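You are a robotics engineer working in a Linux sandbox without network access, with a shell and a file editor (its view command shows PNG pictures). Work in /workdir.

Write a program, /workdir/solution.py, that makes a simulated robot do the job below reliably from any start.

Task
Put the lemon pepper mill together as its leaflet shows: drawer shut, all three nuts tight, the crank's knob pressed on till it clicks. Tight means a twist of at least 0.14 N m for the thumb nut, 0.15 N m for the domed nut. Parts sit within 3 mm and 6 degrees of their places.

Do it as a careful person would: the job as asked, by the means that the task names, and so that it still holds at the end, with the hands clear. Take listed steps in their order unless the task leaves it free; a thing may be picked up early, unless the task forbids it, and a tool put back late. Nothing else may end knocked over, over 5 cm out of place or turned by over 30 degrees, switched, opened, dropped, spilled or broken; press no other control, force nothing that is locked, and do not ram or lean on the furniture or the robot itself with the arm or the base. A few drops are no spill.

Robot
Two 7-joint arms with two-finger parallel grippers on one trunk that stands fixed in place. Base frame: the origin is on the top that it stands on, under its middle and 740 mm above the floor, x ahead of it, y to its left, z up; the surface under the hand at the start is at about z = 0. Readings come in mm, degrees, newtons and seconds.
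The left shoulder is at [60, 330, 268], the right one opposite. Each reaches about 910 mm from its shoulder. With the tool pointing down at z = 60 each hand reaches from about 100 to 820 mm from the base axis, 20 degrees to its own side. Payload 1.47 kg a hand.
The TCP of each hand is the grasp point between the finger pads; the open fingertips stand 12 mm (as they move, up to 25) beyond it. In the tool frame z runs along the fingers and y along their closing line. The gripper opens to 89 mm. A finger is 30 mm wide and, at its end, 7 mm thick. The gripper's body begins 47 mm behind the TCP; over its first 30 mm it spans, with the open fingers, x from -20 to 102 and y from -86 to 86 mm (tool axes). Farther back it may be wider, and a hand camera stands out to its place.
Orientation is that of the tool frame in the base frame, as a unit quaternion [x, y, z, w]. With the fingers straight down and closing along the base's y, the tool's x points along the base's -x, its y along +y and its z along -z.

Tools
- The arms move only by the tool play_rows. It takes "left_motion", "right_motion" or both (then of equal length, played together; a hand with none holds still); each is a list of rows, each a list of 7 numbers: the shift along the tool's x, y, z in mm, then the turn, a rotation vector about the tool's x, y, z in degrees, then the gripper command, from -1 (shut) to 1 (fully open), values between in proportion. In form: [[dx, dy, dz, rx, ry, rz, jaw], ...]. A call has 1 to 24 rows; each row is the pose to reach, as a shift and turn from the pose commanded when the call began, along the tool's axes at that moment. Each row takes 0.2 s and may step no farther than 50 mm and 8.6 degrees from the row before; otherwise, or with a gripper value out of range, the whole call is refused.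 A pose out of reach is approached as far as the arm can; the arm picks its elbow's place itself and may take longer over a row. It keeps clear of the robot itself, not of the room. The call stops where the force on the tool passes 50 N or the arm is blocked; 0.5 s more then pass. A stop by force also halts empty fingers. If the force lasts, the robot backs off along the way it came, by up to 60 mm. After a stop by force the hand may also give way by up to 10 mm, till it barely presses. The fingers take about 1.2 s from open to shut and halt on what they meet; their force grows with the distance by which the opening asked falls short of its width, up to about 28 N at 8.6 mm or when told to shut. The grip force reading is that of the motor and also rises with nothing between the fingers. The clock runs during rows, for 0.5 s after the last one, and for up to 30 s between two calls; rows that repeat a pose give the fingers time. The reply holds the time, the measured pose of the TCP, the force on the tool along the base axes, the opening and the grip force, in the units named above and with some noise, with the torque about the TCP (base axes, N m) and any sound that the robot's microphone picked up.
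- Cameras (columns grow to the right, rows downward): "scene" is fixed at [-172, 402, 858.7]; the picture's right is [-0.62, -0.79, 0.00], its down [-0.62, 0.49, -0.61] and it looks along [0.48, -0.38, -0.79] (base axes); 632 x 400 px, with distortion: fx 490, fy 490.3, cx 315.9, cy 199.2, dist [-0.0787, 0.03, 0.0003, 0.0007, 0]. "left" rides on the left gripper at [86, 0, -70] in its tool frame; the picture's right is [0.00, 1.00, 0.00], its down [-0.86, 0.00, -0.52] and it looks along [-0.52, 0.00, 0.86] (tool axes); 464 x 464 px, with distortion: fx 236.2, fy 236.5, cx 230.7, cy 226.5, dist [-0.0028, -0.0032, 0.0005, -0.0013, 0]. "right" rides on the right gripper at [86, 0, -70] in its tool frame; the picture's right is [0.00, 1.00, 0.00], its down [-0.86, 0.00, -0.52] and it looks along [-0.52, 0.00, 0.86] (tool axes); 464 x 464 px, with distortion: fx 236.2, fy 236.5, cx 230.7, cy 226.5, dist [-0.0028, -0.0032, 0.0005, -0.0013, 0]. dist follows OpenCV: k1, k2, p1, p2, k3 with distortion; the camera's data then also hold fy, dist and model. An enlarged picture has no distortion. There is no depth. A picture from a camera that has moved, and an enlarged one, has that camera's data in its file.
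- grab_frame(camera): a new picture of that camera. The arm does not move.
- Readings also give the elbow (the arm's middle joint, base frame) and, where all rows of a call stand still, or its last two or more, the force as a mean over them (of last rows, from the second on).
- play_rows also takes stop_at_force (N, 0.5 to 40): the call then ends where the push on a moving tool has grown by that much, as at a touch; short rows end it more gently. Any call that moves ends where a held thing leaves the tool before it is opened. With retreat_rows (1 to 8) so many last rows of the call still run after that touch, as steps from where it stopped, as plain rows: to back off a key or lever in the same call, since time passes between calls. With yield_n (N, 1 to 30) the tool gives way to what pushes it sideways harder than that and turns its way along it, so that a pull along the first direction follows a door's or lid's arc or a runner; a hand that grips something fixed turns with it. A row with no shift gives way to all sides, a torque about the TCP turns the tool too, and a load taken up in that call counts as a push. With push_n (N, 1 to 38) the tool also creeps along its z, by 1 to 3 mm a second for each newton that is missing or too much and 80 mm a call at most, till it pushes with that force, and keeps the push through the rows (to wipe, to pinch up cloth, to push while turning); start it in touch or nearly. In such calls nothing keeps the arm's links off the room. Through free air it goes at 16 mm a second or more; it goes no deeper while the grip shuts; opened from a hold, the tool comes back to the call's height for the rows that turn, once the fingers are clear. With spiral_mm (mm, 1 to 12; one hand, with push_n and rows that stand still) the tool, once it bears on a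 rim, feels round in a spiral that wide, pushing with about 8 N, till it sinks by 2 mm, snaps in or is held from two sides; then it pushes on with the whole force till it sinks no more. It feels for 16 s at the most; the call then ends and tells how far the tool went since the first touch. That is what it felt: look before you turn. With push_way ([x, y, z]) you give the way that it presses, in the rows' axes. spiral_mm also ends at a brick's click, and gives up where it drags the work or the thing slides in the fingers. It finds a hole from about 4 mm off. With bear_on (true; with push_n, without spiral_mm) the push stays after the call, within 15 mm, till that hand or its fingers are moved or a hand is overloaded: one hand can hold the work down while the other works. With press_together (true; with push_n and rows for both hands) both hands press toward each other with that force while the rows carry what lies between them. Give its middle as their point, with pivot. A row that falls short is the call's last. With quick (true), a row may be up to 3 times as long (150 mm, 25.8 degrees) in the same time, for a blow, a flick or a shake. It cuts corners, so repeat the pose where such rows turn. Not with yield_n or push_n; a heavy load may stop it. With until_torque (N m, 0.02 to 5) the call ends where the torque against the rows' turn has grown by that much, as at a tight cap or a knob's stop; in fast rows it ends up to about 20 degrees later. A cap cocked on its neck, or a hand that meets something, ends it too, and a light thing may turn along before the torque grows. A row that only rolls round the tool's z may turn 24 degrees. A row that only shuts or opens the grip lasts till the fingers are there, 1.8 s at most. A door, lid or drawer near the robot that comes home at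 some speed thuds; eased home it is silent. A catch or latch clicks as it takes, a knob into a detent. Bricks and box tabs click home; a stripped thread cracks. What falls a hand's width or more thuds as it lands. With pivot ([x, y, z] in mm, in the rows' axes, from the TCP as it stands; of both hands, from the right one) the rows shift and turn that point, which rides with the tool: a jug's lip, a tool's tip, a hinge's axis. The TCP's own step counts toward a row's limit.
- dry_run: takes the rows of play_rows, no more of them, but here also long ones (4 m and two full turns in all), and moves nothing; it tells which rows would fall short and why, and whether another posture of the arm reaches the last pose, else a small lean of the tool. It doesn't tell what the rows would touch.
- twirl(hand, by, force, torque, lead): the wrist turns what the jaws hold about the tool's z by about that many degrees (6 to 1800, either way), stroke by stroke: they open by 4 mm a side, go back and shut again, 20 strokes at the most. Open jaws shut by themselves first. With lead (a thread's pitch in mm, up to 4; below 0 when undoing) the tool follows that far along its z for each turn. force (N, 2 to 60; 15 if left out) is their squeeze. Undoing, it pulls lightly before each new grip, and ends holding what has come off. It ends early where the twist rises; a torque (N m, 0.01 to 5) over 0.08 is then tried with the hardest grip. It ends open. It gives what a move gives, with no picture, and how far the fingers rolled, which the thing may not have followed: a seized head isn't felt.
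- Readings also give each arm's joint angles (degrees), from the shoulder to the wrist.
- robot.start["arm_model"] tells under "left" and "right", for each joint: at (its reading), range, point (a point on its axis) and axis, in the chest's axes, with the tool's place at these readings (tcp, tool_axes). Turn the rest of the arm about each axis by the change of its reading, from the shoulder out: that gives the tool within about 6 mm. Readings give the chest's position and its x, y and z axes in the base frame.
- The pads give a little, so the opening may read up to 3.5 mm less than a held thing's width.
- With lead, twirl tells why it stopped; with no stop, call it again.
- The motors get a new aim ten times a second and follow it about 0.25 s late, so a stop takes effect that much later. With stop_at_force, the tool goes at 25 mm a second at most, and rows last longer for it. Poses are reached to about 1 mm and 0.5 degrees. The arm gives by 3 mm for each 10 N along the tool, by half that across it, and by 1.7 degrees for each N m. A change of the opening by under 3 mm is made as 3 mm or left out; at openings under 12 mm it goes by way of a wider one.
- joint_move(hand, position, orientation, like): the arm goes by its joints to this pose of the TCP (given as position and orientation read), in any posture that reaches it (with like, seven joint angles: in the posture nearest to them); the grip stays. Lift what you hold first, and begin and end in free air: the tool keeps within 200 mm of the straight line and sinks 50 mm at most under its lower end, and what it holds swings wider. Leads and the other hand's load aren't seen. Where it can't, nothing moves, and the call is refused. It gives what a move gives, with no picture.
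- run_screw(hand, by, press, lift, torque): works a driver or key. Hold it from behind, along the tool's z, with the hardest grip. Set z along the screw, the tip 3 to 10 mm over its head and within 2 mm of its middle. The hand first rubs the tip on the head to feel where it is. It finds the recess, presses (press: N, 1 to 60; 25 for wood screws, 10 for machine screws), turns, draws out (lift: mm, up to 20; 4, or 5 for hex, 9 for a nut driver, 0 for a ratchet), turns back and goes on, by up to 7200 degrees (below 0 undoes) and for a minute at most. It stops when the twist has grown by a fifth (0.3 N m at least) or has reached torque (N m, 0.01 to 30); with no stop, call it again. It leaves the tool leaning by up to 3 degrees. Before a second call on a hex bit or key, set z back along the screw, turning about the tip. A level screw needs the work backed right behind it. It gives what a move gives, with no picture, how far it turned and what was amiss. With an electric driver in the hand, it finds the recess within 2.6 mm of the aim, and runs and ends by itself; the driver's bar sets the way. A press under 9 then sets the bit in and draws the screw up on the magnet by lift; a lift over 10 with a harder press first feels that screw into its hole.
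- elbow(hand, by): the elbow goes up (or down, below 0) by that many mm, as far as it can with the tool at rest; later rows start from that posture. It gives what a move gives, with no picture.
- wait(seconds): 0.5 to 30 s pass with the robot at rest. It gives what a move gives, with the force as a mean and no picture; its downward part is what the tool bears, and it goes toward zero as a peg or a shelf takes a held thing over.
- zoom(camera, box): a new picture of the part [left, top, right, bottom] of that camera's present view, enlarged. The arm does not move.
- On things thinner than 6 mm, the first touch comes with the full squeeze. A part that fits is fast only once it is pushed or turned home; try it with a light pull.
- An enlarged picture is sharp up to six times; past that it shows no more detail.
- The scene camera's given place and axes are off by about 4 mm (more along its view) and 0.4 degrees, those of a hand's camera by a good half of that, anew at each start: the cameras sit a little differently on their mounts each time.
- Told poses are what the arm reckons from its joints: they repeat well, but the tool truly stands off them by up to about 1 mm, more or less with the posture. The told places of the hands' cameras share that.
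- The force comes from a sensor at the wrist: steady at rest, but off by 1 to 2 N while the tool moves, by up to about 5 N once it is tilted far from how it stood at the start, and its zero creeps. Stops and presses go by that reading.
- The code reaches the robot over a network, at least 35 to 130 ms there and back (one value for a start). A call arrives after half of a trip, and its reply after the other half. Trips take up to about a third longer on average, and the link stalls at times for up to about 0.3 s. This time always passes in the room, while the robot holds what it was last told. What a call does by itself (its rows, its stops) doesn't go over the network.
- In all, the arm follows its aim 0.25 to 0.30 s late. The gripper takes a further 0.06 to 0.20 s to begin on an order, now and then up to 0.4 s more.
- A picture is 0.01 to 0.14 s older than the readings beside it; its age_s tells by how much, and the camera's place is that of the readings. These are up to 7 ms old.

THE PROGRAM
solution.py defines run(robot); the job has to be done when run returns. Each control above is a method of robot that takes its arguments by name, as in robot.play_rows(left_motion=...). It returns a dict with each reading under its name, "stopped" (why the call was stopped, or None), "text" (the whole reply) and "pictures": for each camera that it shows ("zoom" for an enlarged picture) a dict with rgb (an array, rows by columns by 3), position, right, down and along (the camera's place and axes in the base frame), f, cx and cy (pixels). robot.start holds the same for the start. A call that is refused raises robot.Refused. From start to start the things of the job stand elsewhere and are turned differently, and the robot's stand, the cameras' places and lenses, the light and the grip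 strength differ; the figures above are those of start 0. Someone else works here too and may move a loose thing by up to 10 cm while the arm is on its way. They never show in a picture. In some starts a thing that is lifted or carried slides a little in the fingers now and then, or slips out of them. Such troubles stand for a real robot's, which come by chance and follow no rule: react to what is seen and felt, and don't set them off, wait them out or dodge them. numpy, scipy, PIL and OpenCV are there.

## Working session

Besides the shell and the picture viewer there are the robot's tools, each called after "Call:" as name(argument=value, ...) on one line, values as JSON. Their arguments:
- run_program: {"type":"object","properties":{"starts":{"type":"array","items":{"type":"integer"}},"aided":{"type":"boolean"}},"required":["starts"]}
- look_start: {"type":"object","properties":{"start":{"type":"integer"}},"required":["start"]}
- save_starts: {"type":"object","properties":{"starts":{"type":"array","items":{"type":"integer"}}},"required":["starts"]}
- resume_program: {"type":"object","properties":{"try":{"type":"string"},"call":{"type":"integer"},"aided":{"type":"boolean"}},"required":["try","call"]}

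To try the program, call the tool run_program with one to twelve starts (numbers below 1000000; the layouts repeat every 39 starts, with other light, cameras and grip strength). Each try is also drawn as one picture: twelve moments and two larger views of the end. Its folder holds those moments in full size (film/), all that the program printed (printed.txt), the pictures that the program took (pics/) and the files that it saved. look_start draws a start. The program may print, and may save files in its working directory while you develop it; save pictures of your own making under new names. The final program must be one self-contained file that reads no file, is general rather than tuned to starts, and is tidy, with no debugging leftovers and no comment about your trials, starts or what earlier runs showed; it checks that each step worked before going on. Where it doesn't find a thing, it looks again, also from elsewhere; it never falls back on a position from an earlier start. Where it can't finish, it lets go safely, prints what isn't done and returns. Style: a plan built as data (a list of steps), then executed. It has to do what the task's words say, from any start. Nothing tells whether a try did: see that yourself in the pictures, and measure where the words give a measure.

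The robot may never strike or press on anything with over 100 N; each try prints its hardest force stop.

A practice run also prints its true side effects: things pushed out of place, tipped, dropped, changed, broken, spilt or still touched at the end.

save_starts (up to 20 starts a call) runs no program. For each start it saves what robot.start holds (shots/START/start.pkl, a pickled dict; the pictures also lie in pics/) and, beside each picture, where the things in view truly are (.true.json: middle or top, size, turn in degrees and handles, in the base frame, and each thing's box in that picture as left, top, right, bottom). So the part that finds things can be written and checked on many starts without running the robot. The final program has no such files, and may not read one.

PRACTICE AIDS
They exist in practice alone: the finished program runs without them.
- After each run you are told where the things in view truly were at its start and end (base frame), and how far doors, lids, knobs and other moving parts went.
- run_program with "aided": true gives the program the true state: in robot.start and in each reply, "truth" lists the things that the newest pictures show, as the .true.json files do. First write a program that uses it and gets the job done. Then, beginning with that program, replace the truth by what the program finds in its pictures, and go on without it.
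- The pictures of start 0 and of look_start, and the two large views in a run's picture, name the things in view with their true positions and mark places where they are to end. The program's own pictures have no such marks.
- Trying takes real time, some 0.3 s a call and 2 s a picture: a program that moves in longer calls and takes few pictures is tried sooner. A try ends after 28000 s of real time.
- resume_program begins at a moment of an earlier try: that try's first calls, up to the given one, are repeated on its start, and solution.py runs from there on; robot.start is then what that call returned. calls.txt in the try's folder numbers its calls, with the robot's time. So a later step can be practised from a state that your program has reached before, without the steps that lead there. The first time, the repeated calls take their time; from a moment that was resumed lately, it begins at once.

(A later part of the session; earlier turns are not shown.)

```bash
cd /workdir && cat src/70_steps.py
```

```text
# ---------------------------------------------------------------- getting ready

def look_round(bench, step):
    """Take the arms out of each other's view, and find all things."""
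    if bench.hand is None:
        bench.clear_the_view()
    if not all(part.pose for part in bench.parts):
        bench.take_stock()


DRAWER_SHUT = flat(0, -48, 8)
DRAWER_OUT = 85.5                  # from here on the drawer is over the ledge before the box's mouth
DRAWER_LEFT = 39.0                 # how far it still stands out when the fingers let go


def pushing_pose(out, yaw):
    """The pose of the shut fingers on the drawer's knob, in the box's frame."""
    return pointing_down(0, -90 - out, 38, yaw)


@cache
def work_space(yaw):
    """Tool poses for the work on the mill, and the points that the hand sweeps then, in the box's frame."""
    at_drawer = DRAWER_SHUT @ flat(0, -DRAWER_OUT - 10)
    tools = [(at_drawer @ pointing_down(*DRAWER.hold.at, 30, yaw), 70), (pointing_down(0, -68, 38, yaw), 70),
             (pushing_pose(50, yaw), 0)]
    hands = np.concatenate([tool.carry(gripper_points(opening)) for tool, opening in tools])
    points = [hands[::3], hands[hands[:, 2] < 25], BOX.footprint(), at_drawer.carry(DRAWER.footprint())]
    points += [circle(x, 0, z, radius, 24)[:, 0] for x in (-62, 72) for z, radius in ((90, 32), (130, 66), (160, 110))]
    return [tool for tool, _ in tools], np.concatenate(points)


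def site_cost(bench, site, yaw):
    """What it costs to build the mill at a site, and the parts that are in the way there."""
    tools, space = work_space(yaw)
    tools, space, studs = [site @ tool for tool in tools], site.carry(space), site.carry([[-62, 0, 0], [72, 0, 0]])
    workers = [hand for hand in bench.hands if all(hand.strain_at(tool) < 1.5 for tool in tools)
               and all(245 < length((stud - hand.shoulder)[:2]) < 640 for stud in studs)
               and 330 < length((site.at - bench.other(hand).shoulder)[:2]) < 870]
    if (not workers or not bench.stands_on_table(site.carry(BOX.contour(5)))
            or gap(space, bench.robot_discs) < 20 or gap(space, bench.clutter) < 10):
        return np.inf, []
    in_way = [part for part in bench.loose_parts()
              if gap(site.carry(BOX.footprint(20)) if part.kind is DRAWER else space, part.discs) < 9]
    mill = np.concatenate([BOX.discs_at(site), [(*site.at[:2], 30, 160)]]) + [0, 0, 14, 0]
    for part in bench.loose_parts():
        if part not in in_way and gap(part.pose.carry(part.kind.contour()), mill, 100) < 100:
            discs = np.concatenate([mill, bench.robot_discs, bench.clutter])
            if not any(bench.ways_to_take(part.pose, [offer], discs) for offer in bench.any_grasp(part.kind)):
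                in_way.append(part)
    return 3.0 * len(in_way), in_way


def choose_site(bench):
    """The pose for the box that needs the least moving, the tool's yaw at the drawer, and the parts in the way."""
    box = bench.box.pose
    sites = [(0.0, box)] + sorted(
        ((4 + np.hypot(x, y) / 100 + abs(turn) / 180, flat(box.at[0] + x, box.at[1] + y, 0, box.yaw + turn))
         for x, y, turn in product(range(-120, 121, 30), range(-180, 181, 30), range(-180, 180, 15))),
        key=lambda site: site[0])
    grasps = [(hand, grasp) for _, hand, _, grasp in
              bench.ways_to_take(box, bench.any_grasp(BOX), np.concatenate([bench.robot_discs, bench.clutter]))]
    stuck = [part for part in bench.loose_parts() if not any(
        bench.ways_to_take(part.pose, [offer], bench.obstacles(part)) for offer in bench.any_grasp(part.kind))]
    best = (np.inf,)
    for (effort, site), yaw in product(sites, DRAWER.hold.yaws):
        if effort >= best[0]:
            break
        offers = [(hand, grasp) for hand, grasp in grasps if hand.strain_at(site @ grasp.tool) < 1.6]
        if offers or site is box:
            cost, in_way = site_cost(bench, site, yaw)
            if effort + cost < best[0] and not set(in_way) & set(stuck):
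                best = (effort + cost, site, yaw, in_way, offers)
    if len(best) == 1:
        raise Trouble("there is no room to build the mill")
    return best[1:]


def make_room(bench, step):
    """Clear the space before the box's mouth, and move or turn the box if that is needed."""
    site, yaw, in_way, offers = choose_site(bench)
    log('site', ps(site), 'from', ps(bench.box.pose), yaw, [p.name for p in in_way])  # DEV
    stays = site is bench.box.pose
    space = work_space(yaw)[1]
    bench.kept_free = np.concatenate([site.carry(space[space[:, 2] < 110]), site.carry(np.array(BOX.discs)[:, :3])])
    for part in in_way:
        bench.take_anyhow(part, bench.any_grasp(part.kind))
        bench.put_aside()
    if not stays:
        bench.take_anyhow(bench.box, offers)
        if not bench.put_down(site):
            raise Trouble("the box cannot be brought to its place")


# ---------------------------------------------------------------- fitting the parts

def turns_on_seat(bench, kind, seat):
    """The turns in which a part may go on its seat, each with a cost. The crank is to point where it can be held."""
    if kind is not CRANK:
        return dict.fromkeys(range(0, 360, int(kind.symmetry) or 15), 0.0)
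    return {turn: min([50.0] + [choice[0] for choice in crank_holds(bench, seat @ flat(yaw=turn))]) for turn in range(0, 360, 90)}


def seats_for(bench, hand, part, held, seat, turns, rise):
    """The choices for bringing a held part to a seat in one of the turns."""
    hold, discs = part.kind.hold, bench.obstacles(part)
    for turn, cost in turns.items():
        tool = seat @ flat(yaw=turn) @ held.inverse()
        if hand.reaches(tool, tool.raised(rise)):
            room = gap(tool.raised(4).carry(gripper_points(hold.width + 12)), discs)
            if room > 4:
                yield cost + hand.strain_at(tool) + 30 / room, hand, [tool.raised(rise), tool], turn


def bring(bench, part, base, seat, rise):
    """Fetch a part and hold it over its seat on a base part. Returns the seat, turned as the part is to go on."""
    bench.stand_up(part)
    turns = turns_on_seat(bench, part.kind, base.pose @ seat)
    offers = [(hand, grasp) for hand, grasp in product(bench.fitters(), grasps_of(part.kind, True))
              if any(seats_for(bench, hand, part, grasp.tool.inverse(), base.pose @ seat, turns, rise))]
    if not offers:
        raise Trouble(f"no hand can bring the {part.name} to its place")
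    bench.take_as_offered(part, offers)
    hand = bench.hand
    choice = bench.go_to_best(seats_for(bench, hand, part, hand.held, base.pose @ seat, turns, rise))
    if choice is None:
        raise Trouble(f"the arm cannot bring the {part.name} to its place")
    for thing in dict.fromkeys([bench.box, base]):
        bench.look_from([hand.aim, *viewpoints(thing, [hand.aim.yaw])], thing)
        bench.measure(thing, 3.0 if thing is bench.box else 2.0)
    hand.move(*bench.route(choice[2][0]))
    bench.measure_load()
    return seat @ flat(yaw=choice[3])


def lay_on_ledge(bench):
    """Feel for the box's front with the back of the drawer, and lay that on the ledge. Returns its height then."""
    hand, ledge = bench.hand, bench.box.pose @ DRAWER_SHUT @ flat(0, -DRAWER_OUT)

    def tool(ahead, z):
        return ledge @ flat(0, ahead, z) @ hand.held.inverse()

    for attempt in range(3):
        if attempt:
            hand.move(tool(-10, 15), stride=4)
            bench.measure_load(has_slid=True)
        if hand.feel(tool(-10, 9)):
            raise Surprise("something is in the way before the box")
        hand.move(tool(-3, 9), stride=3)
        met = hand.feel(tool(7, 9), 3, 0.4)
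        ahead = (ledge.inverse() @ hand.pose @ hand.held).at[1] - 2
        hand.settle(tool(ahead, 9), 0.5)
        if not met or not hand.feel(tool(ahead, -5), 3, 0.5):
            hand.move(tool(-10, 9), stride=4)
            raise Trouble("the drawer has missed the ledge")
        height = (hand.pose @ hand.held).at[2] - ledge.at[2]
        log('ledge', ahead, height)  # DEV
        if height < 1.5:
            break
    return height


def slide_in(bench, step):
    """Slide the drawer in as far as the fingers can go, giving way to what pushes it aside."""
    part = bench.part(step.part)
    bring(bench, part, bench.box, DRAWER_SHUT @ flat(0, -DRAWER_OUT - 10), 110)
    hand, track = bench.hand, (bench.box.pose @ DRAWER_SHUT).raised(lay_on_ledge(bench) + 0.9)
    hand.settle(track @ flat(0, -DRAWER_OUT - 1) @ hand.held.inverse())
    idle = hand.force
    for out in (79.5, 75.5, 69, 58, 47, DRAWER_LEFT):
        hand.feel(track @ flat(0, -out) @ hand.held.inverse(), 12, 0.7 if out > 70 else 1.5)
        push = (hand.force - idle) @ track.axes
        log('slide', out, push, hand.stopped)  # DEV
        if push[1] < -4 and out > DRAWER_LEFT:
            hand.move(track @ flat(0, -DRAWER_OUT - 10) @ hand.held.inverse(), stride=4)
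            raise Trouble("the drawer does not go into the box's mouth")
        track = track @ flat(*push * [0.15, 0, 0.25])
    part.pose, part.fitted = hand.pose @ hand.held, True
    bench.let_go()


def push_shut(bench, step):
    """Push the drawer home with the shut fingers."""
    part, box, discs = bench.part(step.part), bench.box, bench.obstacles()
    choices = [(hand.strain_at(tool), hand, [tool.raised(50), tool], yaw)
               for hand, yaw in product(bench.hands, DRAWER.hold.yaws) for tool in [box.pose @ pushing_pose(50, yaw)]
               if hand.reaches(tool, box.pose @ pushing_pose(0, yaw)) and gap(tool.carry(gripper_points(0)), discs) > 4]
    choice = bench.go_to_best(choices)
    if choice is None:
        raise Trouble("no hand can get before the drawer")
    hand, yaw = bench.hand, choice[3]
    hand.open_to(0)
    if hand.feel(box.pose @ pushing_pose(50, yaw)):
        raise Surprise("something is in the way before the drawer")
    met = hand.feel(box.pose @ pushing_pose(4, yaw), 4, 2) or hand.feel(box.pose @ pushing_pose(-5, yaw), 3, 0.5)
    end = hand.pose
    hand.move(hand.aim.shifted(box.pose.axes @ [0, -10, 0]), stride=5)
    bench.look_from(viewpoints(box, [hand.aim.yaw]), box)
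    bench.measure(box)
    out = pushing_pose(0, yaw).at[1] - box.pose.inverse().carry(end.at)[1]
    log('drawer out', out, met)  # DEV
    if not met or abs(out + 2) > 2.5:
        raise Trouble("the drawer is not shut")
    part.pose = box.pose @ DRAWER_SHUT


def set_on(bench, step):
    """Lower a part onto its seat. If it is caught on the way, aim anew, and then feel round for the hole."""
    part, base = bench.part(step.part), bench.part(step.base)
    if part.fitted:
        return
    part.way_in = tuple((base.pose @ step.seat).raised(z) for z in np.linspace(0, step.mouth, 2 + int(step.mouth / 7)))
    seat = bring(bench, part, base, step.seat, step.mouth + 45)
    hand, seat = bench.hand, base.pose @ seat
    seat = flat(*seat.carry([0, 0, step.mouth]) - step.mouth * UP, seat.yaw)

    def tool(z):
        return seat.raised(z) @ hand.held.inverse()

    def height():
        return (hand.pose @ hand.held).at[2] - seat.at[2]

    hand.move(tool(step.mouth + 10))
    hand.settle(tool(step.mouth + 2.5))
    met = hand.feel(tool(step.mouth - 4), 3.5, 0.7)
    for attempt in range(5):
        met = met or hand.feel(hand.aim.at_height(tool(-5).at[2]), 3.5, 1.5 if step.mouth > 15 else 0.7)
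        log('height', height(), met)  # DEV
        if met and height() > 1.5:
            bench.measure_load()
        if not met or height() < 1.5:
            break
        if attempt:
            hand.play([hand.aim] * 3, push_n=3, spiral_mm=3)
        else:
            hand.move(hand.aim.raised(2.5))
            hand.settle(tool(height()))
        met = height() < 1.5
    if not met or not -5 < height() < 1.5:
        hand.move(hand.aim.at_height(tool(step.mouth + 15).at[2]), stride=4)
        raise Trouble(f"the {part.name} does not go onto its seat")
    part.pose, part.fitted = flat(*(hand.pose @ hand.held).at[:2], seat.at[2], seat.yaw), True
    bench.let_go()


def check_seat(bench, step):
    """See that a part has stayed where it was set."""
    part = bench.part(step.part)
    if not bench.is_near(part, 3, 3.0) and not bench.still_there(part, 4):
        part.fitted = False
        raise Surprise(f"the {part.name} does not sit in its place")


KNOB_SEAT = flat(72, 0, 9)


def crank_edges(bench):
    """The edges that the working hand's camera sees of the crank on the shaft and of its knob, in the crank's frame."""
    crank, nut, knob = map(bench.part, ("crank", "domed nut", "knob"))
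    hidden = bench.hidden(crank.pose.carry(CRANK.edges[:, 0]), bench.hand.pose, [part for part in (nut, knob) if part.fitted])
    if not knob.fitted:
        return CRANK.edges[~hidden]
    return joined(CRANK.edges[~hidden], KNOB_SEAT.carry(bench.edges_seen(knob, crank.pose @ KNOB_SEAT)))


def fit_crank(bench):
    """Measure the crank on the shaft from both of its sides. Returns whether it is about where it was."""
    crank, hand, views, edges = bench.part("crank"), bench.hand, [], []
    yaws = [crank.pose.yaw + turn for turn in range(0, 360, 45)]
    for side in (-50, 50):
        bench.look_from([pose.shifted(side * crank.pose.axes[:, 1]) for pose in viewpoints(crank, yaws)], crank)
        edges.append(crank_edges(bench))
        views.append(hand.look_at(crank.pose.carry(CRANK.edges)))
        yaws = [hand.aim.yaw]
    pose, quality = best_of(fit_pose(views, edges, crank.pose @ flat(yaw=turn), (1, 1, 0.5, 0, 4, 4), 5.0) for turn in (0, -6, 6))
    note_fit(views[1], crank, edges[1], pose, quality)  # DEV
    if quality > CRANK.clarity:
        crank.pose = pose
    return quality > CRANK.clarity


def measure_crank(bench, step):
    """Measure which way the crank on the shaft points and how far it droops."""
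    if fit_crank(bench):
        return
    crank = bench.part("crank")
    sweep = Part(crank.name, replace(CRANK, edges=circle(0, 0, 10, 82, 72)), flat(*crank.pose.at))
    bench.look_from(viewpoints(sweep), sweep)
    view = bench.hand.look_at(sweep.pose.carry(sweep.kind.edges))
    arm = CRANK.edges[CRANK.edges[:, 0, 0] > 20]
    turn = best_of(fit_pose([view], [arm], sweep.pose @ flat(yaw=turn) @ pitched(3), (1, 1, 0, 0, 2, 6), 6.0)
                   for turn in range(0, 360, 6))[0].yaw
    crank.pose = sweep.pose @ flat(yaw=turn) @ pitched(3)
    if not fit_crank(bench):
        raise Surprise("the crank is not seen on the shaft")


# ---------------------------------------------------------------- turning the nuts

STROKE = 65.0                      # a nut is turned this far to either side
THREAD_PITCH = 1.0
NUT_SPARE = 7.0                    # how much wider than a nut the fingers may open beside the hopper


def reach_round(bench, nut, hands):
    """Bring open fingers round a nut, with room for strokes to both sides. Returns the middle pose of a stroke."""
    hold, discs = nut.kind.hold, bench.obstacles(nut)
    choices = []
    for hand, yaw in product(hands, ANY_YAW):
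        middle = pointing_down(*nut.pose.at + (hold.tips + fingertip(hold.width)) * UP, bench.box.pose.yaw + yaw)
        sweep = [middle @ flat(yaw=turn) for turn in np.linspace(-STROKE, STROKE, 9)]
        if hand.reaches(*sweep) and abs(hand.roll_at(middle)) < MOST_ROLL - STROKE:
            room = min(gap(pose.raised(8).carry(gripper_points(hold.width + NUT_SPARE)), discs) for pose in sweep)
            if room > -4:
                choices.append((hand.strain_at(middle) + 30 / (room + 5), hand, [middle.raised(32), sweep[0], middle, sweep[-1]]))
    choice = bench.go_to_best(choices)
    if choice is None:
        raise Trouble(f"no hand can turn the {nut.name}")
    hand, middle = bench.hand, choice[2][2]
    hand.open_to(hold.width + NUT_SPARE)
    bench.measure(nut, 3.0)
    middle = pointing_down(*nut.pose.at[:2], middle.at[2], middle.yaw)
    hand.move(middle.raised(20))
    if hand.feel(middle.raised(1.5)):
        raise Trouble(f"the fingers met something on their way to the {nut.name}")
    hand.settle(middle)
    return middle


def grip(hand, nut):
    hand.open_to(0)
    if abs(hand.opening - nut.kind.hold.width + 2) > 4:
        raise Trouble(f"the fingers did not close on the {nut.name} as they should")


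def stroke(hand, nut, start, end, turn=13):
    """Grip a nut in one pose and turn it to another. Returns whether it began to resist."""
    hand.move(start, turn=23)
    grip(hand, nut)
    free = hand.follow([end], turn=turn, until_torque=0.07)
    if not free and "torque" not in hand.stopped:
        raise Trouble(f"turning the {nut.name} was stopped: {hand.stopped}")
    hand.open_to(nut.kind.hold.width + NUT_SPARE)
    return not free


def wrench(hand, nut, start):
    """Grip a nut and turn it in small steps, also where the fingers slide round it.

    Returns the torque that it held on each of the two pairs of flats that the fingers came by.
    """
    hand.move(start, turn=23)
    idle, torques = hand.twist(), []
    grip(hand, nut)
    for turn in np.arange(6.5, 92, 6.5):
        hand.follow([start @ flat(yaw=turn)], turn=3.3)
        torques.append(hand.torque[2] - idle)
    log('wrench', nut.name, np.array(torques), '%.2f' % idle)  # DEV
    hand.open_to(nut.kind.hold.width + NUT_SPARE)
    return [max(torques[:7]), max(torques[7:])]


def tighten(bench, step):
    """Run a nut down in quick strokes till it is snug, then in slow ones till it keeps holding more than its torque."""
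    nut, seat = bench.part(step.part), bench.part(step.base).pose @ step.seat
    middle = reach_round(bench, nut, [hand for hand in bench.fitters() if hand is not bench.helper])
    hand, held = bench.hand, [0.0]
    for _ in range(40):
        start, sink = middle @ flat(yaw=-STROKE), min(2 * STROKE / 360 * THREAD_PITCH, nut.pose.at[2] - seat.at[2])
        snug = max(held[-2:]) > 0.1 or stroke(hand, nut, start, middle @ flat(0, 0, sink, STROKE))
        held += wrench(hand, nut, start) if snug else [0.0, 0.0]
        if min(held[-4:]) > 1.35 * step.torque:
            break
        middle, nut.pose = middle.raised(-sink), nut.pose.raised(-sink)
    else:
        raise Trouble(f"the {nut.name} does not come tight")
    hand.move(hand.aim.raised(32), stride=10)
    nut.pose = nut.pose.at_height(seat.at[2])
    if not bench.is_near(nut, 3, 3.0) and not bench.still_there(nut, 4):
        raise Surprise(f"the {nut.name} is not down on its seat")


CRANK_LEVEL = 126.0                # the height of the crank's underside on the shaft


def crank_holds(bench, pose):
    """The choices for taking the end of the crank in a pose from the side, out of the way of the other hand."""
    discs = bench.obstacles(bench.part("crank"))
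    for hand, aside in product(bench.hands, range(-30, 31, 15)):
        tool = pointing_down(*pose.carry([72, 0, 6]), pose.yaw + 180 + aside, 60) @ flat(z=10 - fingertip(20))
        outside, turner = tool @ flat(z=-40), bench.other(hand)
        askew = abs(wrap(tool.yaw - bearing(pose.at - hand.shoulder)))
        to_nut, to_wrist = (length((point - turner.shoulder)[:2]) for point in (pose.at, tool.carry([0, 0, -WRIST_BEHIND])))
        if turner in bench.fitters() and 245 < to_nut < 660 and to_wrist > 190 and askew < 80 and hand.reaches(tool, outside):
            room = min(gap(end.carry(gripper_points(36)), discs) for end in (tool, outside))
            hindrance = abs(to_nut - 420) / 100 + max(0, 300 - to_wrist) / 25
            if room > 2:
                yield hand.strain_at(tool) + 20 / room + (aside / 16) ** 2 + hindrance, hand, [outside, tool]


def hold_crank(bench, step):
    """Hold the crank level by its end, so that the shaft cannot turn with its nut."""
    crank = bench.part("crank")
    bench.turn_to(crank, bench.fitters())
    measure_crank(bench, step)
    choice = bench.go_to_best(crank_holds(bench, crank.pose))
    if choice is None:
        raise Trouble("no hand can get at the crank's end")
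    hand = bench.hand
    hand.open_to(36)
    if hand.feel(choice[2][1]):
        raise Trouble("the fingers met something on their way to the crank")
    hand.open_to(0)
    log('crank held', hand.side, hand.opening, hand.force, 'cost %.1f' % choice[0])  # DEV
    if not 15 < hand.opening < 28:
        raise Trouble("the fingers did not close on the crank as they should")
    hand.move(flat(*crank.pose.at[:2], CRANK_LEVEL, crank.pose.yaw) @ crank.pose.inverse() @ hand.aim, stride=2, turn=2)
    bench.helper = hand


def free_crank(bench, step):
    bench.dismiss_helper()


def turn_crank(bench, step):
    """Turn the shaft by its nut, the way that tightens, till the crank stands as the leaflet shows it."""
    nut, crank = bench.part(step.part), bench.part("crank")
    bench.turn_to(nut, bench.fitters())
    for _ in range(5):
        measure_crank(bench, step)
        left = (crank.pose.yaw - bench.box.pose.yaw + 20) % 360 - 20
        if abs(left) < 15:
            return
        middle = reach_round(bench, nut, [bench.hand])
        count = int(np.ceil(abs(left) / 2 / STROKE))
        for _ in range(count):
            stroke(bench.hand, nut, middle @ flat(yaw=-left / count / 2), middle @ flat(yaw=left / count / 2), 8)
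        bench.hand.move(bench.hand.aim.raised(32), stride=10)
        crank.pose = flat(*crank.pose.at, bench.box.pose.yaw) @ pitched(crank.pose.dip)
    raise Trouble("the crank does not come round")


# ---------------------------------------------------------------- the knob

def press_on(bench, step):
    """Press on the knob with the shut fingers till it clicks."""
    knob, discs = bench.part(step.part), bench.obstacles(bench.part(step.part))
    tools = [pointing_down(*knob.pose.carry([0, 0, KNOB.height + fingertip(0)]), bench.box.pose.yaw + yaw) for yaw in (0, 180)]
    choice = bench.go_to_best([(hand.strain_at(tool), hand, [tool.raised(15), tool]) for hand, tool in product(bench.hands, tools)
                               if hand.reaches(tool) and gap(tool.carry(gripper_points(0)), discs) > 8])
    if choice is None:
        raise Trouble("no hand can get over the knob")
    hand, above = bench.hand, choice[2][0]
    hand.open_to(0)
    clicked = False
    if hand.feel(above.raised(-25), 3, 1):
        for force in (10, 18, 22, 26, 30):
            hand.play([hand.aim] * 7, push_n=force)
            clicked = "snap" in hand.text or "click" in hand.text
            if clicked:
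                break
    hand.back_off()
    if not clicked:
        raise Trouble("the knob has not clicked")


def true_crank(bench, step):
    """Bring the crank by its knob to be level and right along the box; that also shows that the knob is fast."""
    knob, crank, box, hold = bench.part(step.part), bench.part("crank"), bench.box, KNOB.hold
    if not bench.still_there(box):
        raise Surprise("the box is not where it was")
    for pulls in range(4):
        measure_crank(bench, step)
        knob.pose, level = crank.pose @ step.seat, flat(*crank.pose.at[:2], CRANK_LEVEL, box.pose.yaw + 1.2)
        lift = step.seat.at[0] * np.sin(np.radians(crank.pose.dip))
        if pulls and abs(knob.pose.at[2] - (level @ step.seat).at[2]) < 2.1 and abs(wrap(crank.pose.yaw - level.yaw)) < 1.5:
            return
        upright = flat(*knob.pose.carry([0, 0, 22]) - 22 * UP, knob.pose.yaw)
        choice = bench.go_to_best(bench.ways_to_take(upright, [(bench.hand, grasp) for grasp in grasps_of(KNOB, True)[::12]],
                                                     bench.obstacles(knob, crank)))
        if choice is None:
            raise Trouble("no hand can get at the knob")
        hand, (above, tool) = bench.hand, choice[2]
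        hand.open_to(hold.width + hold.spare)
        if hand.feel(tool):
            raise Trouble("the fingers met something on their way to the knob")
        hand.open_to(0)
        hand.feel(level.raised(min(1, lift / 2)) @ step.seat @ upright.inverse() @ tool, 6, 0.7)
        hand.open_to(hold.width + hold.spare)
        hand.move(above.raised(lift), stride=10)
    if abs(crank.pose.dip) > 5:
        raise Trouble("the crank droops")


def stand_back(bench, step):
    """Put down what is still held, and take the hands away from the work."""
    bench.free_hands()
    bench.withdraw()
```

```bash
cd /workdir && cat /tmp/drv.py; cat dev/mk.sh; cat dev/B.py; cat dev/t45.py; ls -d runs/057* 2>/dev/null || ls -d */057* 
```

```text
def run(robot):
    bench = Bench(robot, [Part(name, kind) for name, kind in PARTS.items()])
    carry_out(bench, PLAN[0], bench.recover)
    dev_step(bench, 1, PLAN[1])
    part = min(bench.loose_parts(), key=lambda p: min(length((p.pose.at - h.shoulder)[:2]) for h in bench.hands))
    W = sorted(bench.ways_to_take(part.pose, bench.any_grasp(part.kind), bench.obstacles(part)), key=lambda c: c[0])
    for hand in bench.hands:
        bench.use(hand)
        for c, h, (a, t), g in [w for w in W if w[1] is hand][:30]:
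            ok = hand.can_follow(bench.route(a) + [t])
            log('WAY', ok, '%.1f' % c, h.side, 'tips', g.hold.tips, 'yaw %.0f lean %.0f' % (t.yaw, t.dip), 'stretch %.0f roll %.0f crowd %.0f' % (h.stretch_at(t), h.roll_at(t), h.crowding_at(t)))
    try:
        bench.take_anyhow(part, bench.any_grasp(part.kind)); bench.put_aside(); print('moved', part.name, part.pose.at)
    except Trouble as t:
        print(t)
#!/bin/bash
# dev build: numbered sources + optional extra file
cd /workdir; cat src/[0-9]*.py $@ > solution.py; python3 -c "import ast;ast.parse(open('solution.py').read())"
exec(open('/workdir/dev/L.py').read().split("if __name__")[0])
class R:
    class Refused(Exception): pass
def load_bench(run,step):
    d=sorted(glob.glob('/workdir/runs/%s*'%run))[-1]; s=int(d.split('start')[-1])
    r=R(); r.start=pickle.load(open('/workdir/shots/%d/start.pkl'%(s%39),'rb')); r.start.setdefault('stopped',None); r.start.setdefault('text','')
    st=pickle.load(open(d+'/state%02d.pkl'%step,'rb'))
    r.start['arm_model']={s:h[3] for s,h in zip(SURVEY,st['hands'])}
    bench=Bench(r,[Part(n,k) for n,k in PARTS.items()])
    for part,(p,f) in zip(bench.parts,st['parts']): part.pose,part.fitted=up(p),f
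    for h,v in zip(bench.hands,st['hands']): h.mount_error,h.table_tone,h.jaw=v[:3]
    bench.hand=bench.hands[st['hand']]
    for k,v in st['rest'].items(): setattr(bench,k,v)
    return bench
def draw(bench,extra=None,name=''):
    im=np.full((840,1600,3),60,np.uint8); im[cv2.resize(bench.on_table.astype(np.uint8),(1600,840))>0]=(60,110,90)
    P=lambda x,y:(int(y+600),int(x+60))
    for x,y,r,t in bench.clutter: cv2.circle(im,P(x,y),int(r),(200,120,40) if t==95 else (int(t*.9),)*3,-1)
    for x,y,r,t in bench.robot_discs: cv2.circle(im,P(x,y),int(r),(255,255,255),2)
    for p in bench.parts:
        for x,y,r,t in p.discs: cv2.circle(im,P(x,y),int(r),(255,255,0),2)
    if extra is not None:
        for x,y,z in extra: cv2.circle(im,P(x,y),2,(255,0,255),-1)
    return (name,im[::-1,::-1][:,250:].copy())
exec(open('/workdir/dev/B.py').read())
for run in ('057_start413','057_start38'):
    b=load_bench(run,1); S=b.robot_discs[-4:]
    part=min(b.loose_parts(), key=lambda p: min(length((p.pose.at - h.shoulder)[:2]) for h in b.hands))
    print(run,[h.shoulder for h in b.hands],part.pose.at)
    W=sorted(b.ways_to_take(part.pose,b.any_grasp(part.kind),b.obstacles(part)),key=lambda c:c[0])
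    W=[w for h in b.hands for w in [w for w in W if w[1] is h][:30]]
    L=re.findall(r'(?:## DRY[^\n]*?\((row[^\n]*?)(?:;|\))[^\n]*?short by ([\d.]+)[^\n]*\n)?## WAY ([^\n]*)',open('runs/%s/trace.txt'%run).read())
    for (c,h,(a,t),g),l in zip(W,L):
        if g.hold.tips==6: continue
        P=gripper_points(89); G=[gap(t.carry(q[None]),S,99) for q in P]; k=np.argmin(G)
        print(l[2][:45],l[0][8:30],l[1],'gap %.1f'%G[k],P[k].round(),'z %.0f r %.0f'%(t.carry(P[k])[2],min(length((t.carry(P[k])-x.shoulder)[:2]) for x in b.hands)),'narrow %.1f'%gap(t.carry(gripper_points(38)),S,99),'room wide %.1f'%gap(t.carry(P),b.obstacles(part)))
    if '413' in run:
        t=pointing_down(174.2,-305.8,37.5,30.1,-55); print('stop',gap(t.carry(gripper_points(38)),S,99))
        mont([draw(b)],'dev/m.png',1,1000)
    else:
        t=pointing_down(138.9,411,31.4,-150,30); print('held',gap(t.carry(gripper_points(24)),S,99))
runs/057_start38
runs/057_start413
```

```bash
cd /workdir && time python3 dev/t45.py 2>&1 | cut -c1-220 | head -60; grep -n 'DRY' runs/057_start413/trace.txt | cut -c1-420 | head -12
```

```text
057_start413 [array([  59.9, -330.1,  267.9]), array([ 59.9, 329.9, 267.9])] [ 150.03 -321.51    0.  ]
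False 24.2 right tips 2 yaw -150 lean 36 stre the arm would meet the 14.0 gap 16.3 [ -8. -44.  12.] z 26 r 79 narrow 5.0 room wide 0.4
False 27.4 right tips 2 yaw -150 lean 30 stre the arm would meet the 22.0 gap 14.1 [ -8. -44.  12.] z 25 r 77 narrow 3.6 room wide 0.2
True 16.6 left tips 2 yaw 30 lean -55 stretch   gap 22.4 [ 8. 44. 12.] z 28 r 85 narrow 10.8 room wide 8.4
False 17.4 left tips 2 yaw 30 lean -45 stretc the arm would meet the 5.0 gap 15.3 [100.  15. -54.] z 139 r 67 narrow 7.7 room wide 4.1
False 19.8 left tips 2 yaw 45 lean -55 stretc the arm would meet the 15.0 gap 12.1 [ 0. 52. 12.] z 22 r 77 narrow 6.2 room wide 11.9
False 20.2 left tips 2 yaw -150 lean 36 stret the arm would meet the 13.0 gap 16.3 [ -8. -44.  12.] z 26 r 79 narrow 5.0 room wide 0.4
False 21.0 left tips 2 yaw 45 lean -45 stretc the arm would meet the 23.0 gap 10.5 [ 0. 52. 12.] z 22 r 75 narrow 4.9 room wide 10.5
False 23.4 left tips 2 yaw -150 lean 30 stret the arm would meet the 19.0 gap 14.1 [ -8. -44.  12.] z 25 r 77 narrow 3.6 room wide 0.2
False 25.5 left tips 2 yaw -150 lean 15 stret the arm would meet the 23.0 gap 10.7 [-58. -16. -78.] z 121 r 63 narrow 5.8 room wide 0.8
stop 25.09412188987761
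057_start38 [array([  59.8, -330. ,  268.1]), array([ 59.8, 330. , 268.1])] [134.45 405.25   0.  ]
False 17.8 right tips 3 yaw -30 lean -45 stre the arm would meet the 42.0 gap -1.1 [-16. -52.  12.] z 10 r 67 narrow 9.4 room wide -1.1
False 18.7 right tips 3 yaw -30 lean -30 stre the arm would meet the 7.0 gap -1.4 [  9. -58.   3.] z 33 r 51 narrow 7.6 room wide -1.4
False 19.0 right tips 3 yaw 150 lean 30 stret the arm would meet the 60.0 gap -1.4 [-9. 58.  3.] z 33 r 51 narrow 7.6 room wide -1.4
False 19.5 right tips 3 yaw -30 lean -55 stre the arm would meet the 18.0 gap -1.0 [-16. -52.  12.] z 9 r 67 narrow 10.3 room wide -1.0
False 22.6 right tips 3 yaw -45 lean -55 stre the arm would meet the 46.0 gap -5.4 [-16. -52.  12.] z 9 r 57 narrow 5.6 room wide -5.4
False 33.7 right tips 3 yaw -30 lean -15 stre the arm would meet the 30.0 gap -4.3 [  7. -80. -38.] z 69 r 48 narrow 3.9 room wide -4.3
False 34.1 right tips 3 yaw 150 lean 15 stret the arm would meet the 65.0 gap -4.3 [ -7.  80. -38.] z 69 r 48 narrow 3.9 room wide -4.3
True 16.9 left tips 3 yaw -150 lean 30 stretc   gap 27.5 [-16.  44.  12.] z 29 r 91 narrow 16.2 room wide 13.6
True 17.9 left tips 3 yaw -105 lean 30 stretc   gap 18.7 [-16. -52.  12.] z 29 r 79 narrow 10.9 room wide 5.6
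True 18.8 left tips 3 yaw -90 lean 36 stretch   gap 14.0 [ -8. -52.  12.] z 26 r 75 narrow 10.3 room wide 14.0
False 19.3 left tips 3 yaw -75 lean 36 stretc the arm would meet the 22.0 gap 6.9 [  8. -52.  12.] z 17 r 74 narrow 9.7 room wide 6.9
True 20.0 left tips 3 yaw -90 lean 30 stretch   gap 12.0 [ -8. -52.  12.] z 25 r 73 narrow 7.9 room wide 12.0
True 20.9 left tips 3 yaw -135 lean 30 stretc   gap 38.3 [-16.  44.  12.] z 29 r 103 narrow 21.7 room wide 6.5
True 21.6 left tips 3 yaw -120 lean 30 stretc   gap 27.8 [-16. -44.  12.] z 29 r 92 narrow 16.4 room wide 6.0
False 22.1 left tips 3 yaw 120 lean -45 stret the arm would meet the 35.0 gap -0.7 [-16.  52.  12.] z 10 r 67 narrow 9.5 room wide -0.7
False 22.1 left tips 3 yaw -30 lean -45 stret the arm would meet the 16.0 gap -1.1 [-16. -52.  12.] z 10 r 67 narrow 9.4 room wide -1.1
True 24.1 left tips 3 yaw -105 lean 36 stretc   gap 21.7 [-16. -52.  12.] z 31 r 82 narrow 13.3 room wide 4.8
True 24.2 left tips 3 yaw -150 lean 36 stretc   gap 30.6 [-16.  44.  12.] z 31 r 94 narrow 18.3 room wide 4.8
False 28.1 left tips 3 yaw 135 lean -55 stret the arm would meet the 4.0 gap -5.4 [-16.  52.  12.] z 9 r 57 narrow 5.7 room wide -5.4
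False 28.4 left tips 3 yaw -45 lean -55 stret the arm would meet the 23.0 gap -5.4 [-16. -52.  12.] z 9 r 57 narrow 5.6 room wide -5.4
held 15.827362645723518
113:## DRY right 14 [ 158.64 -316.54   31.17] yaw -150.0 tilt 36.0 stretch 179 roll -9 right hand would fall short: row 14 (row 14: the arm would meet the robot's body; short by 14.0 mm and 0.0 degrees; no clear posture reaches the last pose from here; it does with the tool turned by [21.0, 12.0, -18.0] degrees about the base axes)
115:## DRY right 14 [ 158.64 -316.54   31.17] yaw -150.0 tilt 36.0 stretch 179 roll -9 right hand would fall short: row 14 (row 14: the arm would meet the robot's body; short by 14.0 mm and 0.0 degrees; no clear posture reaches the last pose from here; it does with the tool turned by [21.0, 12.0, -18.0] degrees about the base axes)
117:## DRY right 15 [ 156.43 -317.82   31.29] yaw -150.0 tilt 30.0 stretch 151 roll -10 right hand would fall short: row 15 (row 15: the arm would meet the robot's body; short by 22.0 mm and 0.0 degrees; no clear posture reaches the last pose from here; it does with the tool turned by [22.0, 13.0, -15.0] degrees about the base axes)
119:## DRY right 15 [ 156.43 -317.82   31.29] yaw -150.0 tilt 30.0 stretch 151 roll -10 right hand would fall short: row 15 (row 15: the arm would meet the robot's body; short by 22.0 mm and 0.0 degrees; no clear posture reaches the last pose from here; it does with the tool turned by [22.0, 13.0, -15.0] degrees about the base axes)
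129:## DRY left 21 [ 161.77 -314.73   30.4 ] yaw 30.0 tilt 45.0 stretch 540 roll 84 left hand would fall short: row 21 (row 21: the arm would meet the robot's body; short by 5.0 mm and 0.0 degrees; no clear posture reaches the last pose from here; it does with the tool turned by [1.0, 13.0, -7.0] degrees about the base axes)
131:## DRY left 21 [ 161.77 -314.73   30.4 ] yaw 30.0 tilt 45.0 stretch 540 roll 84 left hand would fall short: row 21 (row 21: the arm would meet the robot's body; short by 5.0 mm and 0.0 degrees; no clear posture reaches the last pose from here; it does with the tool turned by [1.0, 13.0, -7.0] degrees about the base axes)
133:## DRY left 19 [ 162.17 -309.37   28.72] yaw 45.0 tilt 55.0 stretch 492 roll 71 left hand would fall short: row 19 (row 19: the arm would meet the robot's body; short by 15.0 mm and 0.0 degrees; no clear posture reaches the last pose from here; it does with the tool turned by [-6.0, 24.0, -17.0] degrees about the base axes)
135:## DRY left 21 [ 158.64 -316.54   31.17] yaw -150.0 tilt 36.0 stretch 542 roll -99 left hand would fall short: row 21 (row 21: the arm would meet the robot's body; short by 13.0 mm and 0.0 degrees; no clear posture reaches the last pose from here)
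137:## DRY left 19 [ 162.17 -309.37   28.72] yaw 45.0 tilt 55.0 stretch 492 roll 71 left hand would fall short: row 19 (row 19: the arm would meet the robot's body; short by 15.0 mm and 0.0 degrees; no clear posture reaches the last pose from here; it does with the tool turned by [-6.0, 24.0, -17.0] degrees about the base axes)
139:## DRY left 21 [ 158.64 -316.54   31.17] yaw -150.0 tilt 36.0 stretch 542 roll -99 left hand would fall short: row 21 (row 21: the arm would meet the robot's body; short by 13.0 mm and 0.0 degrees; no clear posture reaches the last pose from here)
141:## DRY left 20 [ 159.61 -311.93   30.4 ] yaw 45.0 tilt 45.0 stretch 497 roll 68 left hand would fall short: row 20 (row 20: the arm would meet the robot's body; short by 23.0 mm and 0.0 degrees; no clear posture reaches the last pose from here; it does with the tool turned by [-4.0, 26.0, -15.0] degrees about the base axes)
143:## DRY left 20 [ 159.61 -311.93   30.4 ] yaw 45.0 tilt 45.0 stretch 497 roll 68 left hand would fall short: row 20 (row 20: the arm would meet the robot's body; short by 23.0 mm and 0.0 degrees; no clear posture reaches the last pose from here; it does with the tool turned by [-4.0, 26.0, -15.0] degrees about the base axes)
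real	0m1.158s
user	0m1.320s
sys	0m0.031s
```

```bash
cd /workdir && tail -n 25 runs/057_start413/trace.txt | cut -c1-330; cat runs/057_start413/printed.txt | tail -5; cat src/95_dev.py | head -90
```

```text
## DRY left 19 [ 162.17 -309.37   28.72] yaw 45.0 tilt 55.0 stretch 492 roll 71 left hand would fall short: row 19 (row 19: the arm would meet the robot's body; short by 15.0 mm and 0.0 degrees; no clear posture reaches the last pose from here; it does with the tool turned by [-6.0, 24.0, -17.0] degrees about the base axes)
## WAY False 20.3 left tips 6 yaw 45 lean -55 stretch 492 roll 71 crowd -90
## DRY left 21 [ 158.64 -316.54   31.17] yaw -150.0 tilt 36.0 stretch 542 roll -99 left hand would fall short: row 21 (row 21: the arm would meet the robot's body; short by 13.0 mm and 0.0 degrees; no clear posture reaches the last pose from here)
## WAY False 20.7 left tips 6 yaw -150 lean 36 stretch 542 roll -99 crowd -67
## DRY left 20 [ 159.61 -311.93   30.4 ] yaw 45.0 tilt 45.0 stretch 497 roll 68 left hand would fall short: row 20 (row 20: the arm would meet the robot's body; short by 23.0 mm and 0.0 degrees; no clear posture reaches the last pose from here; it does with the tool turned by [-4.0, 26.0, -15.0] degrees about the base axes)
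## WAY False 21.0 left tips 2 yaw 45 lean -45 stretch 497 roll 68 crowd -76
## DRY left 20 [ 159.61 -311.93   30.4 ] yaw 45.0 tilt 45.0 stretch 497 roll 68 left hand would fall short: row 20 (row 20: the arm would meet the robot's body; short by 23.0 mm and 0.0 degrees; no clear posture reaches the last pose from here; it does with the tool turned by [-4.0, 26.0, -15.0] degrees about the base axes)
## WAY False 21.5 left tips 6 yaw 45 lean -45 stretch 497 roll 68 crowd -76
## DRY left 21 [ 156.43 -317.82   31.29] yaw -150.0 tilt 30.0 stretch 546 roll -101 left hand would fall short: row 21 (row 21: the arm would meet the robot's body; short by 19.0 mm and 0.0 degrees; no clear posture reaches the last pose from here)
## WAY False 23.4 left tips 2 yaw -150 lean 30 stretch 546 roll -101 crowd -47
## DRY left 21 [ 156.43 -317.82   31.29] yaw -150.0 tilt 30.0 stretch 546 roll -101 left hand would fall short: row 21 (row 21: the arm would meet the robot's body; short by 19.0 mm and 0.0 degrees; no clear posture reaches the last pose from here)
## WAY False 23.9 left tips 6 yaw -150 lean 30 stretch 546 roll -101 crowd -47
## DRY left 21 [ 160.69 -315.35   30.18] yaw -150.0 tilt 15.0 stretch 557 roll -106 left hand would fall short: row 21 (row 21: the arm would meet the robot's body; short by 23.0 mm and 0.0 degrees; no clear posture reaches the last pose from here; it does with the tool turned by [-14.0, 4.0, 3.0] degrees about the base axes)
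## WAY False 25.5 left tips 2 yaw -150 lean 15 stretch 557 roll -106 crowd 7
## DRY left 21 [ 160.69 -315.35   30.18] yaw -150.0 tilt 15.0 stretch 557 roll -106 left hand would fall short: row 21 (row 21: the arm would meet the robot's body; short by 23.0 mm and 0.0 degrees; no clear posture reaches the last pose from here; it does with the tool turned by [-14.0, 4.0, 3.0] degrees about the base axes)
## WAY False 26.0 left tips 6 yaw -150 lean 15 stretch 557 roll -106 crowd 7
t: 212.3 l follow<move<travel<go_to_best [438.2  -0.5 187.8] yaw 97.2 F [ 0.1  1.5 -0.7] T [-0.24  0.   -0.04] w 88.9 j [ 31  -2   4 134  48  34 -85] 
t: 216.4 l follow<move<travel<go_to_best [ 190.1 -298.1   49.4] yaw 30.1 F [-1.3  1.3 -0.8] T [-0.16 -0.03  0.21] w 88.9 j [  46   51   24   88   48   54 -123] 
## take second thumb nut left (0, 0) lean -55 cost 16.6
t: 218.1 l open_to<take<take_anyhow [ 190.3 -298.1   49.4] yaw 30.1 F [-1.3  1.2 -0.7] T [-0.15 -0.04  0.2 ] w 38.2 j [  46   51   24   88   48   54 -123] 
t: 219.2 l rest<measure<take<take_anyhow [ 190.3 -298.1   49.4] yaw 30.1 F [-1.3  1.2 -0.7] T [-0.14 -0.04  0.21] w 38.2 j [  46   51   24   88   48   54 -123] 
PIC v024_measure
## fit second thumb nut [ 149.56 -321.14    0.  ] yaw 0.0 tilt 0.0 q 1.00 n 56 moved [-0.47  0.37  0.  ] 0.0 TRUE-est [0.44 0.14 0.  ] dyaw 0.0 tilt 0
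t: 220.3 l follow<move<take<take_anyhow [ 190.3 -298.1   49.4] yaw 30.1 F [-1.3  1.2 -0.8] T [-0.15 -0.03  0.2 ] w 38.2 j [  46   51   24   88   48   54 -123] 
t: 222.4 l follow<feel<take<take_anyhow [ 174.2 -305.8   37.5] yaw 30.1 F [-1.3  1.3 -0.9] T [-0.16 -0.01  0.2 ] w 38.2 j [  47   53   24   88   49   51 -123] left hand out of reach, approached as far as the arm can: row 7 (row 7: the arm would meet the robot's body; short by 6.0 mm and 0.0 degrees)
the left arm fell short of its pose


import pickle, sys
np.set_printoptions(precision=2, suppress=True, linewidth=200)
COUNT = [0, 0]; LAST = [None]
def caller():
    f = sys._getframe(2); names = []
    while f and f.f_code.co_name != 'run' and len(names) < 7:
        names.append(f.f_code.co_name); f = f.f_back
    return [n for n in names if n not in ('note', 'play', 'picture', 'look_at', '<lambda>', '<listcomp>')]
def trace(h):
    ex = [l for l in h.text.split('\n') if not l.startswith(('left_', 'right_', 'chest')) and 'joints allow' not in l]
    with open('trace.txt', 'a') as f:
        print(ex[0], h.side[0], '<'.join(caller()[:4]), h.pose.at, 'yaw %.1f' % h.pose.yaw, 'F', h.force, 'T', h.torque, 'w', h.opening, 'j', h.joints.round().astype(int), ' | '.join(ex[1:]), file=f)
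def keep(h, reply, told):
    COUNT[0] += 1; LAST[0] = reply.get('truth')
    name = 'v%03d_%s' % (COUNT[0], caller()[0] if caller() else 'x')
    with open('trace.txt', 'a') as f: print('PIC', name, file=f)
    pickle.dump(dict(shot=reply['pictures']['zoom'], told=(told.at, told.axes), err=h.mount_error, truth=reply.get('truth'), tool=(h.pose.at, h.pose.axes), opening=h.opening, side=h.side), open(name + '.pkl', 'wb'))
def log(*a):
    with open('trace.txt', 'a') as f: print('##', *a, file=f)
def ps(p): return '%s yaw %.1f tilt %.1f' % (p.at, p.yaw, np.degrees(np.arccos(min(1, abs(p.axes[2, 2])))))
FOUND = []
```

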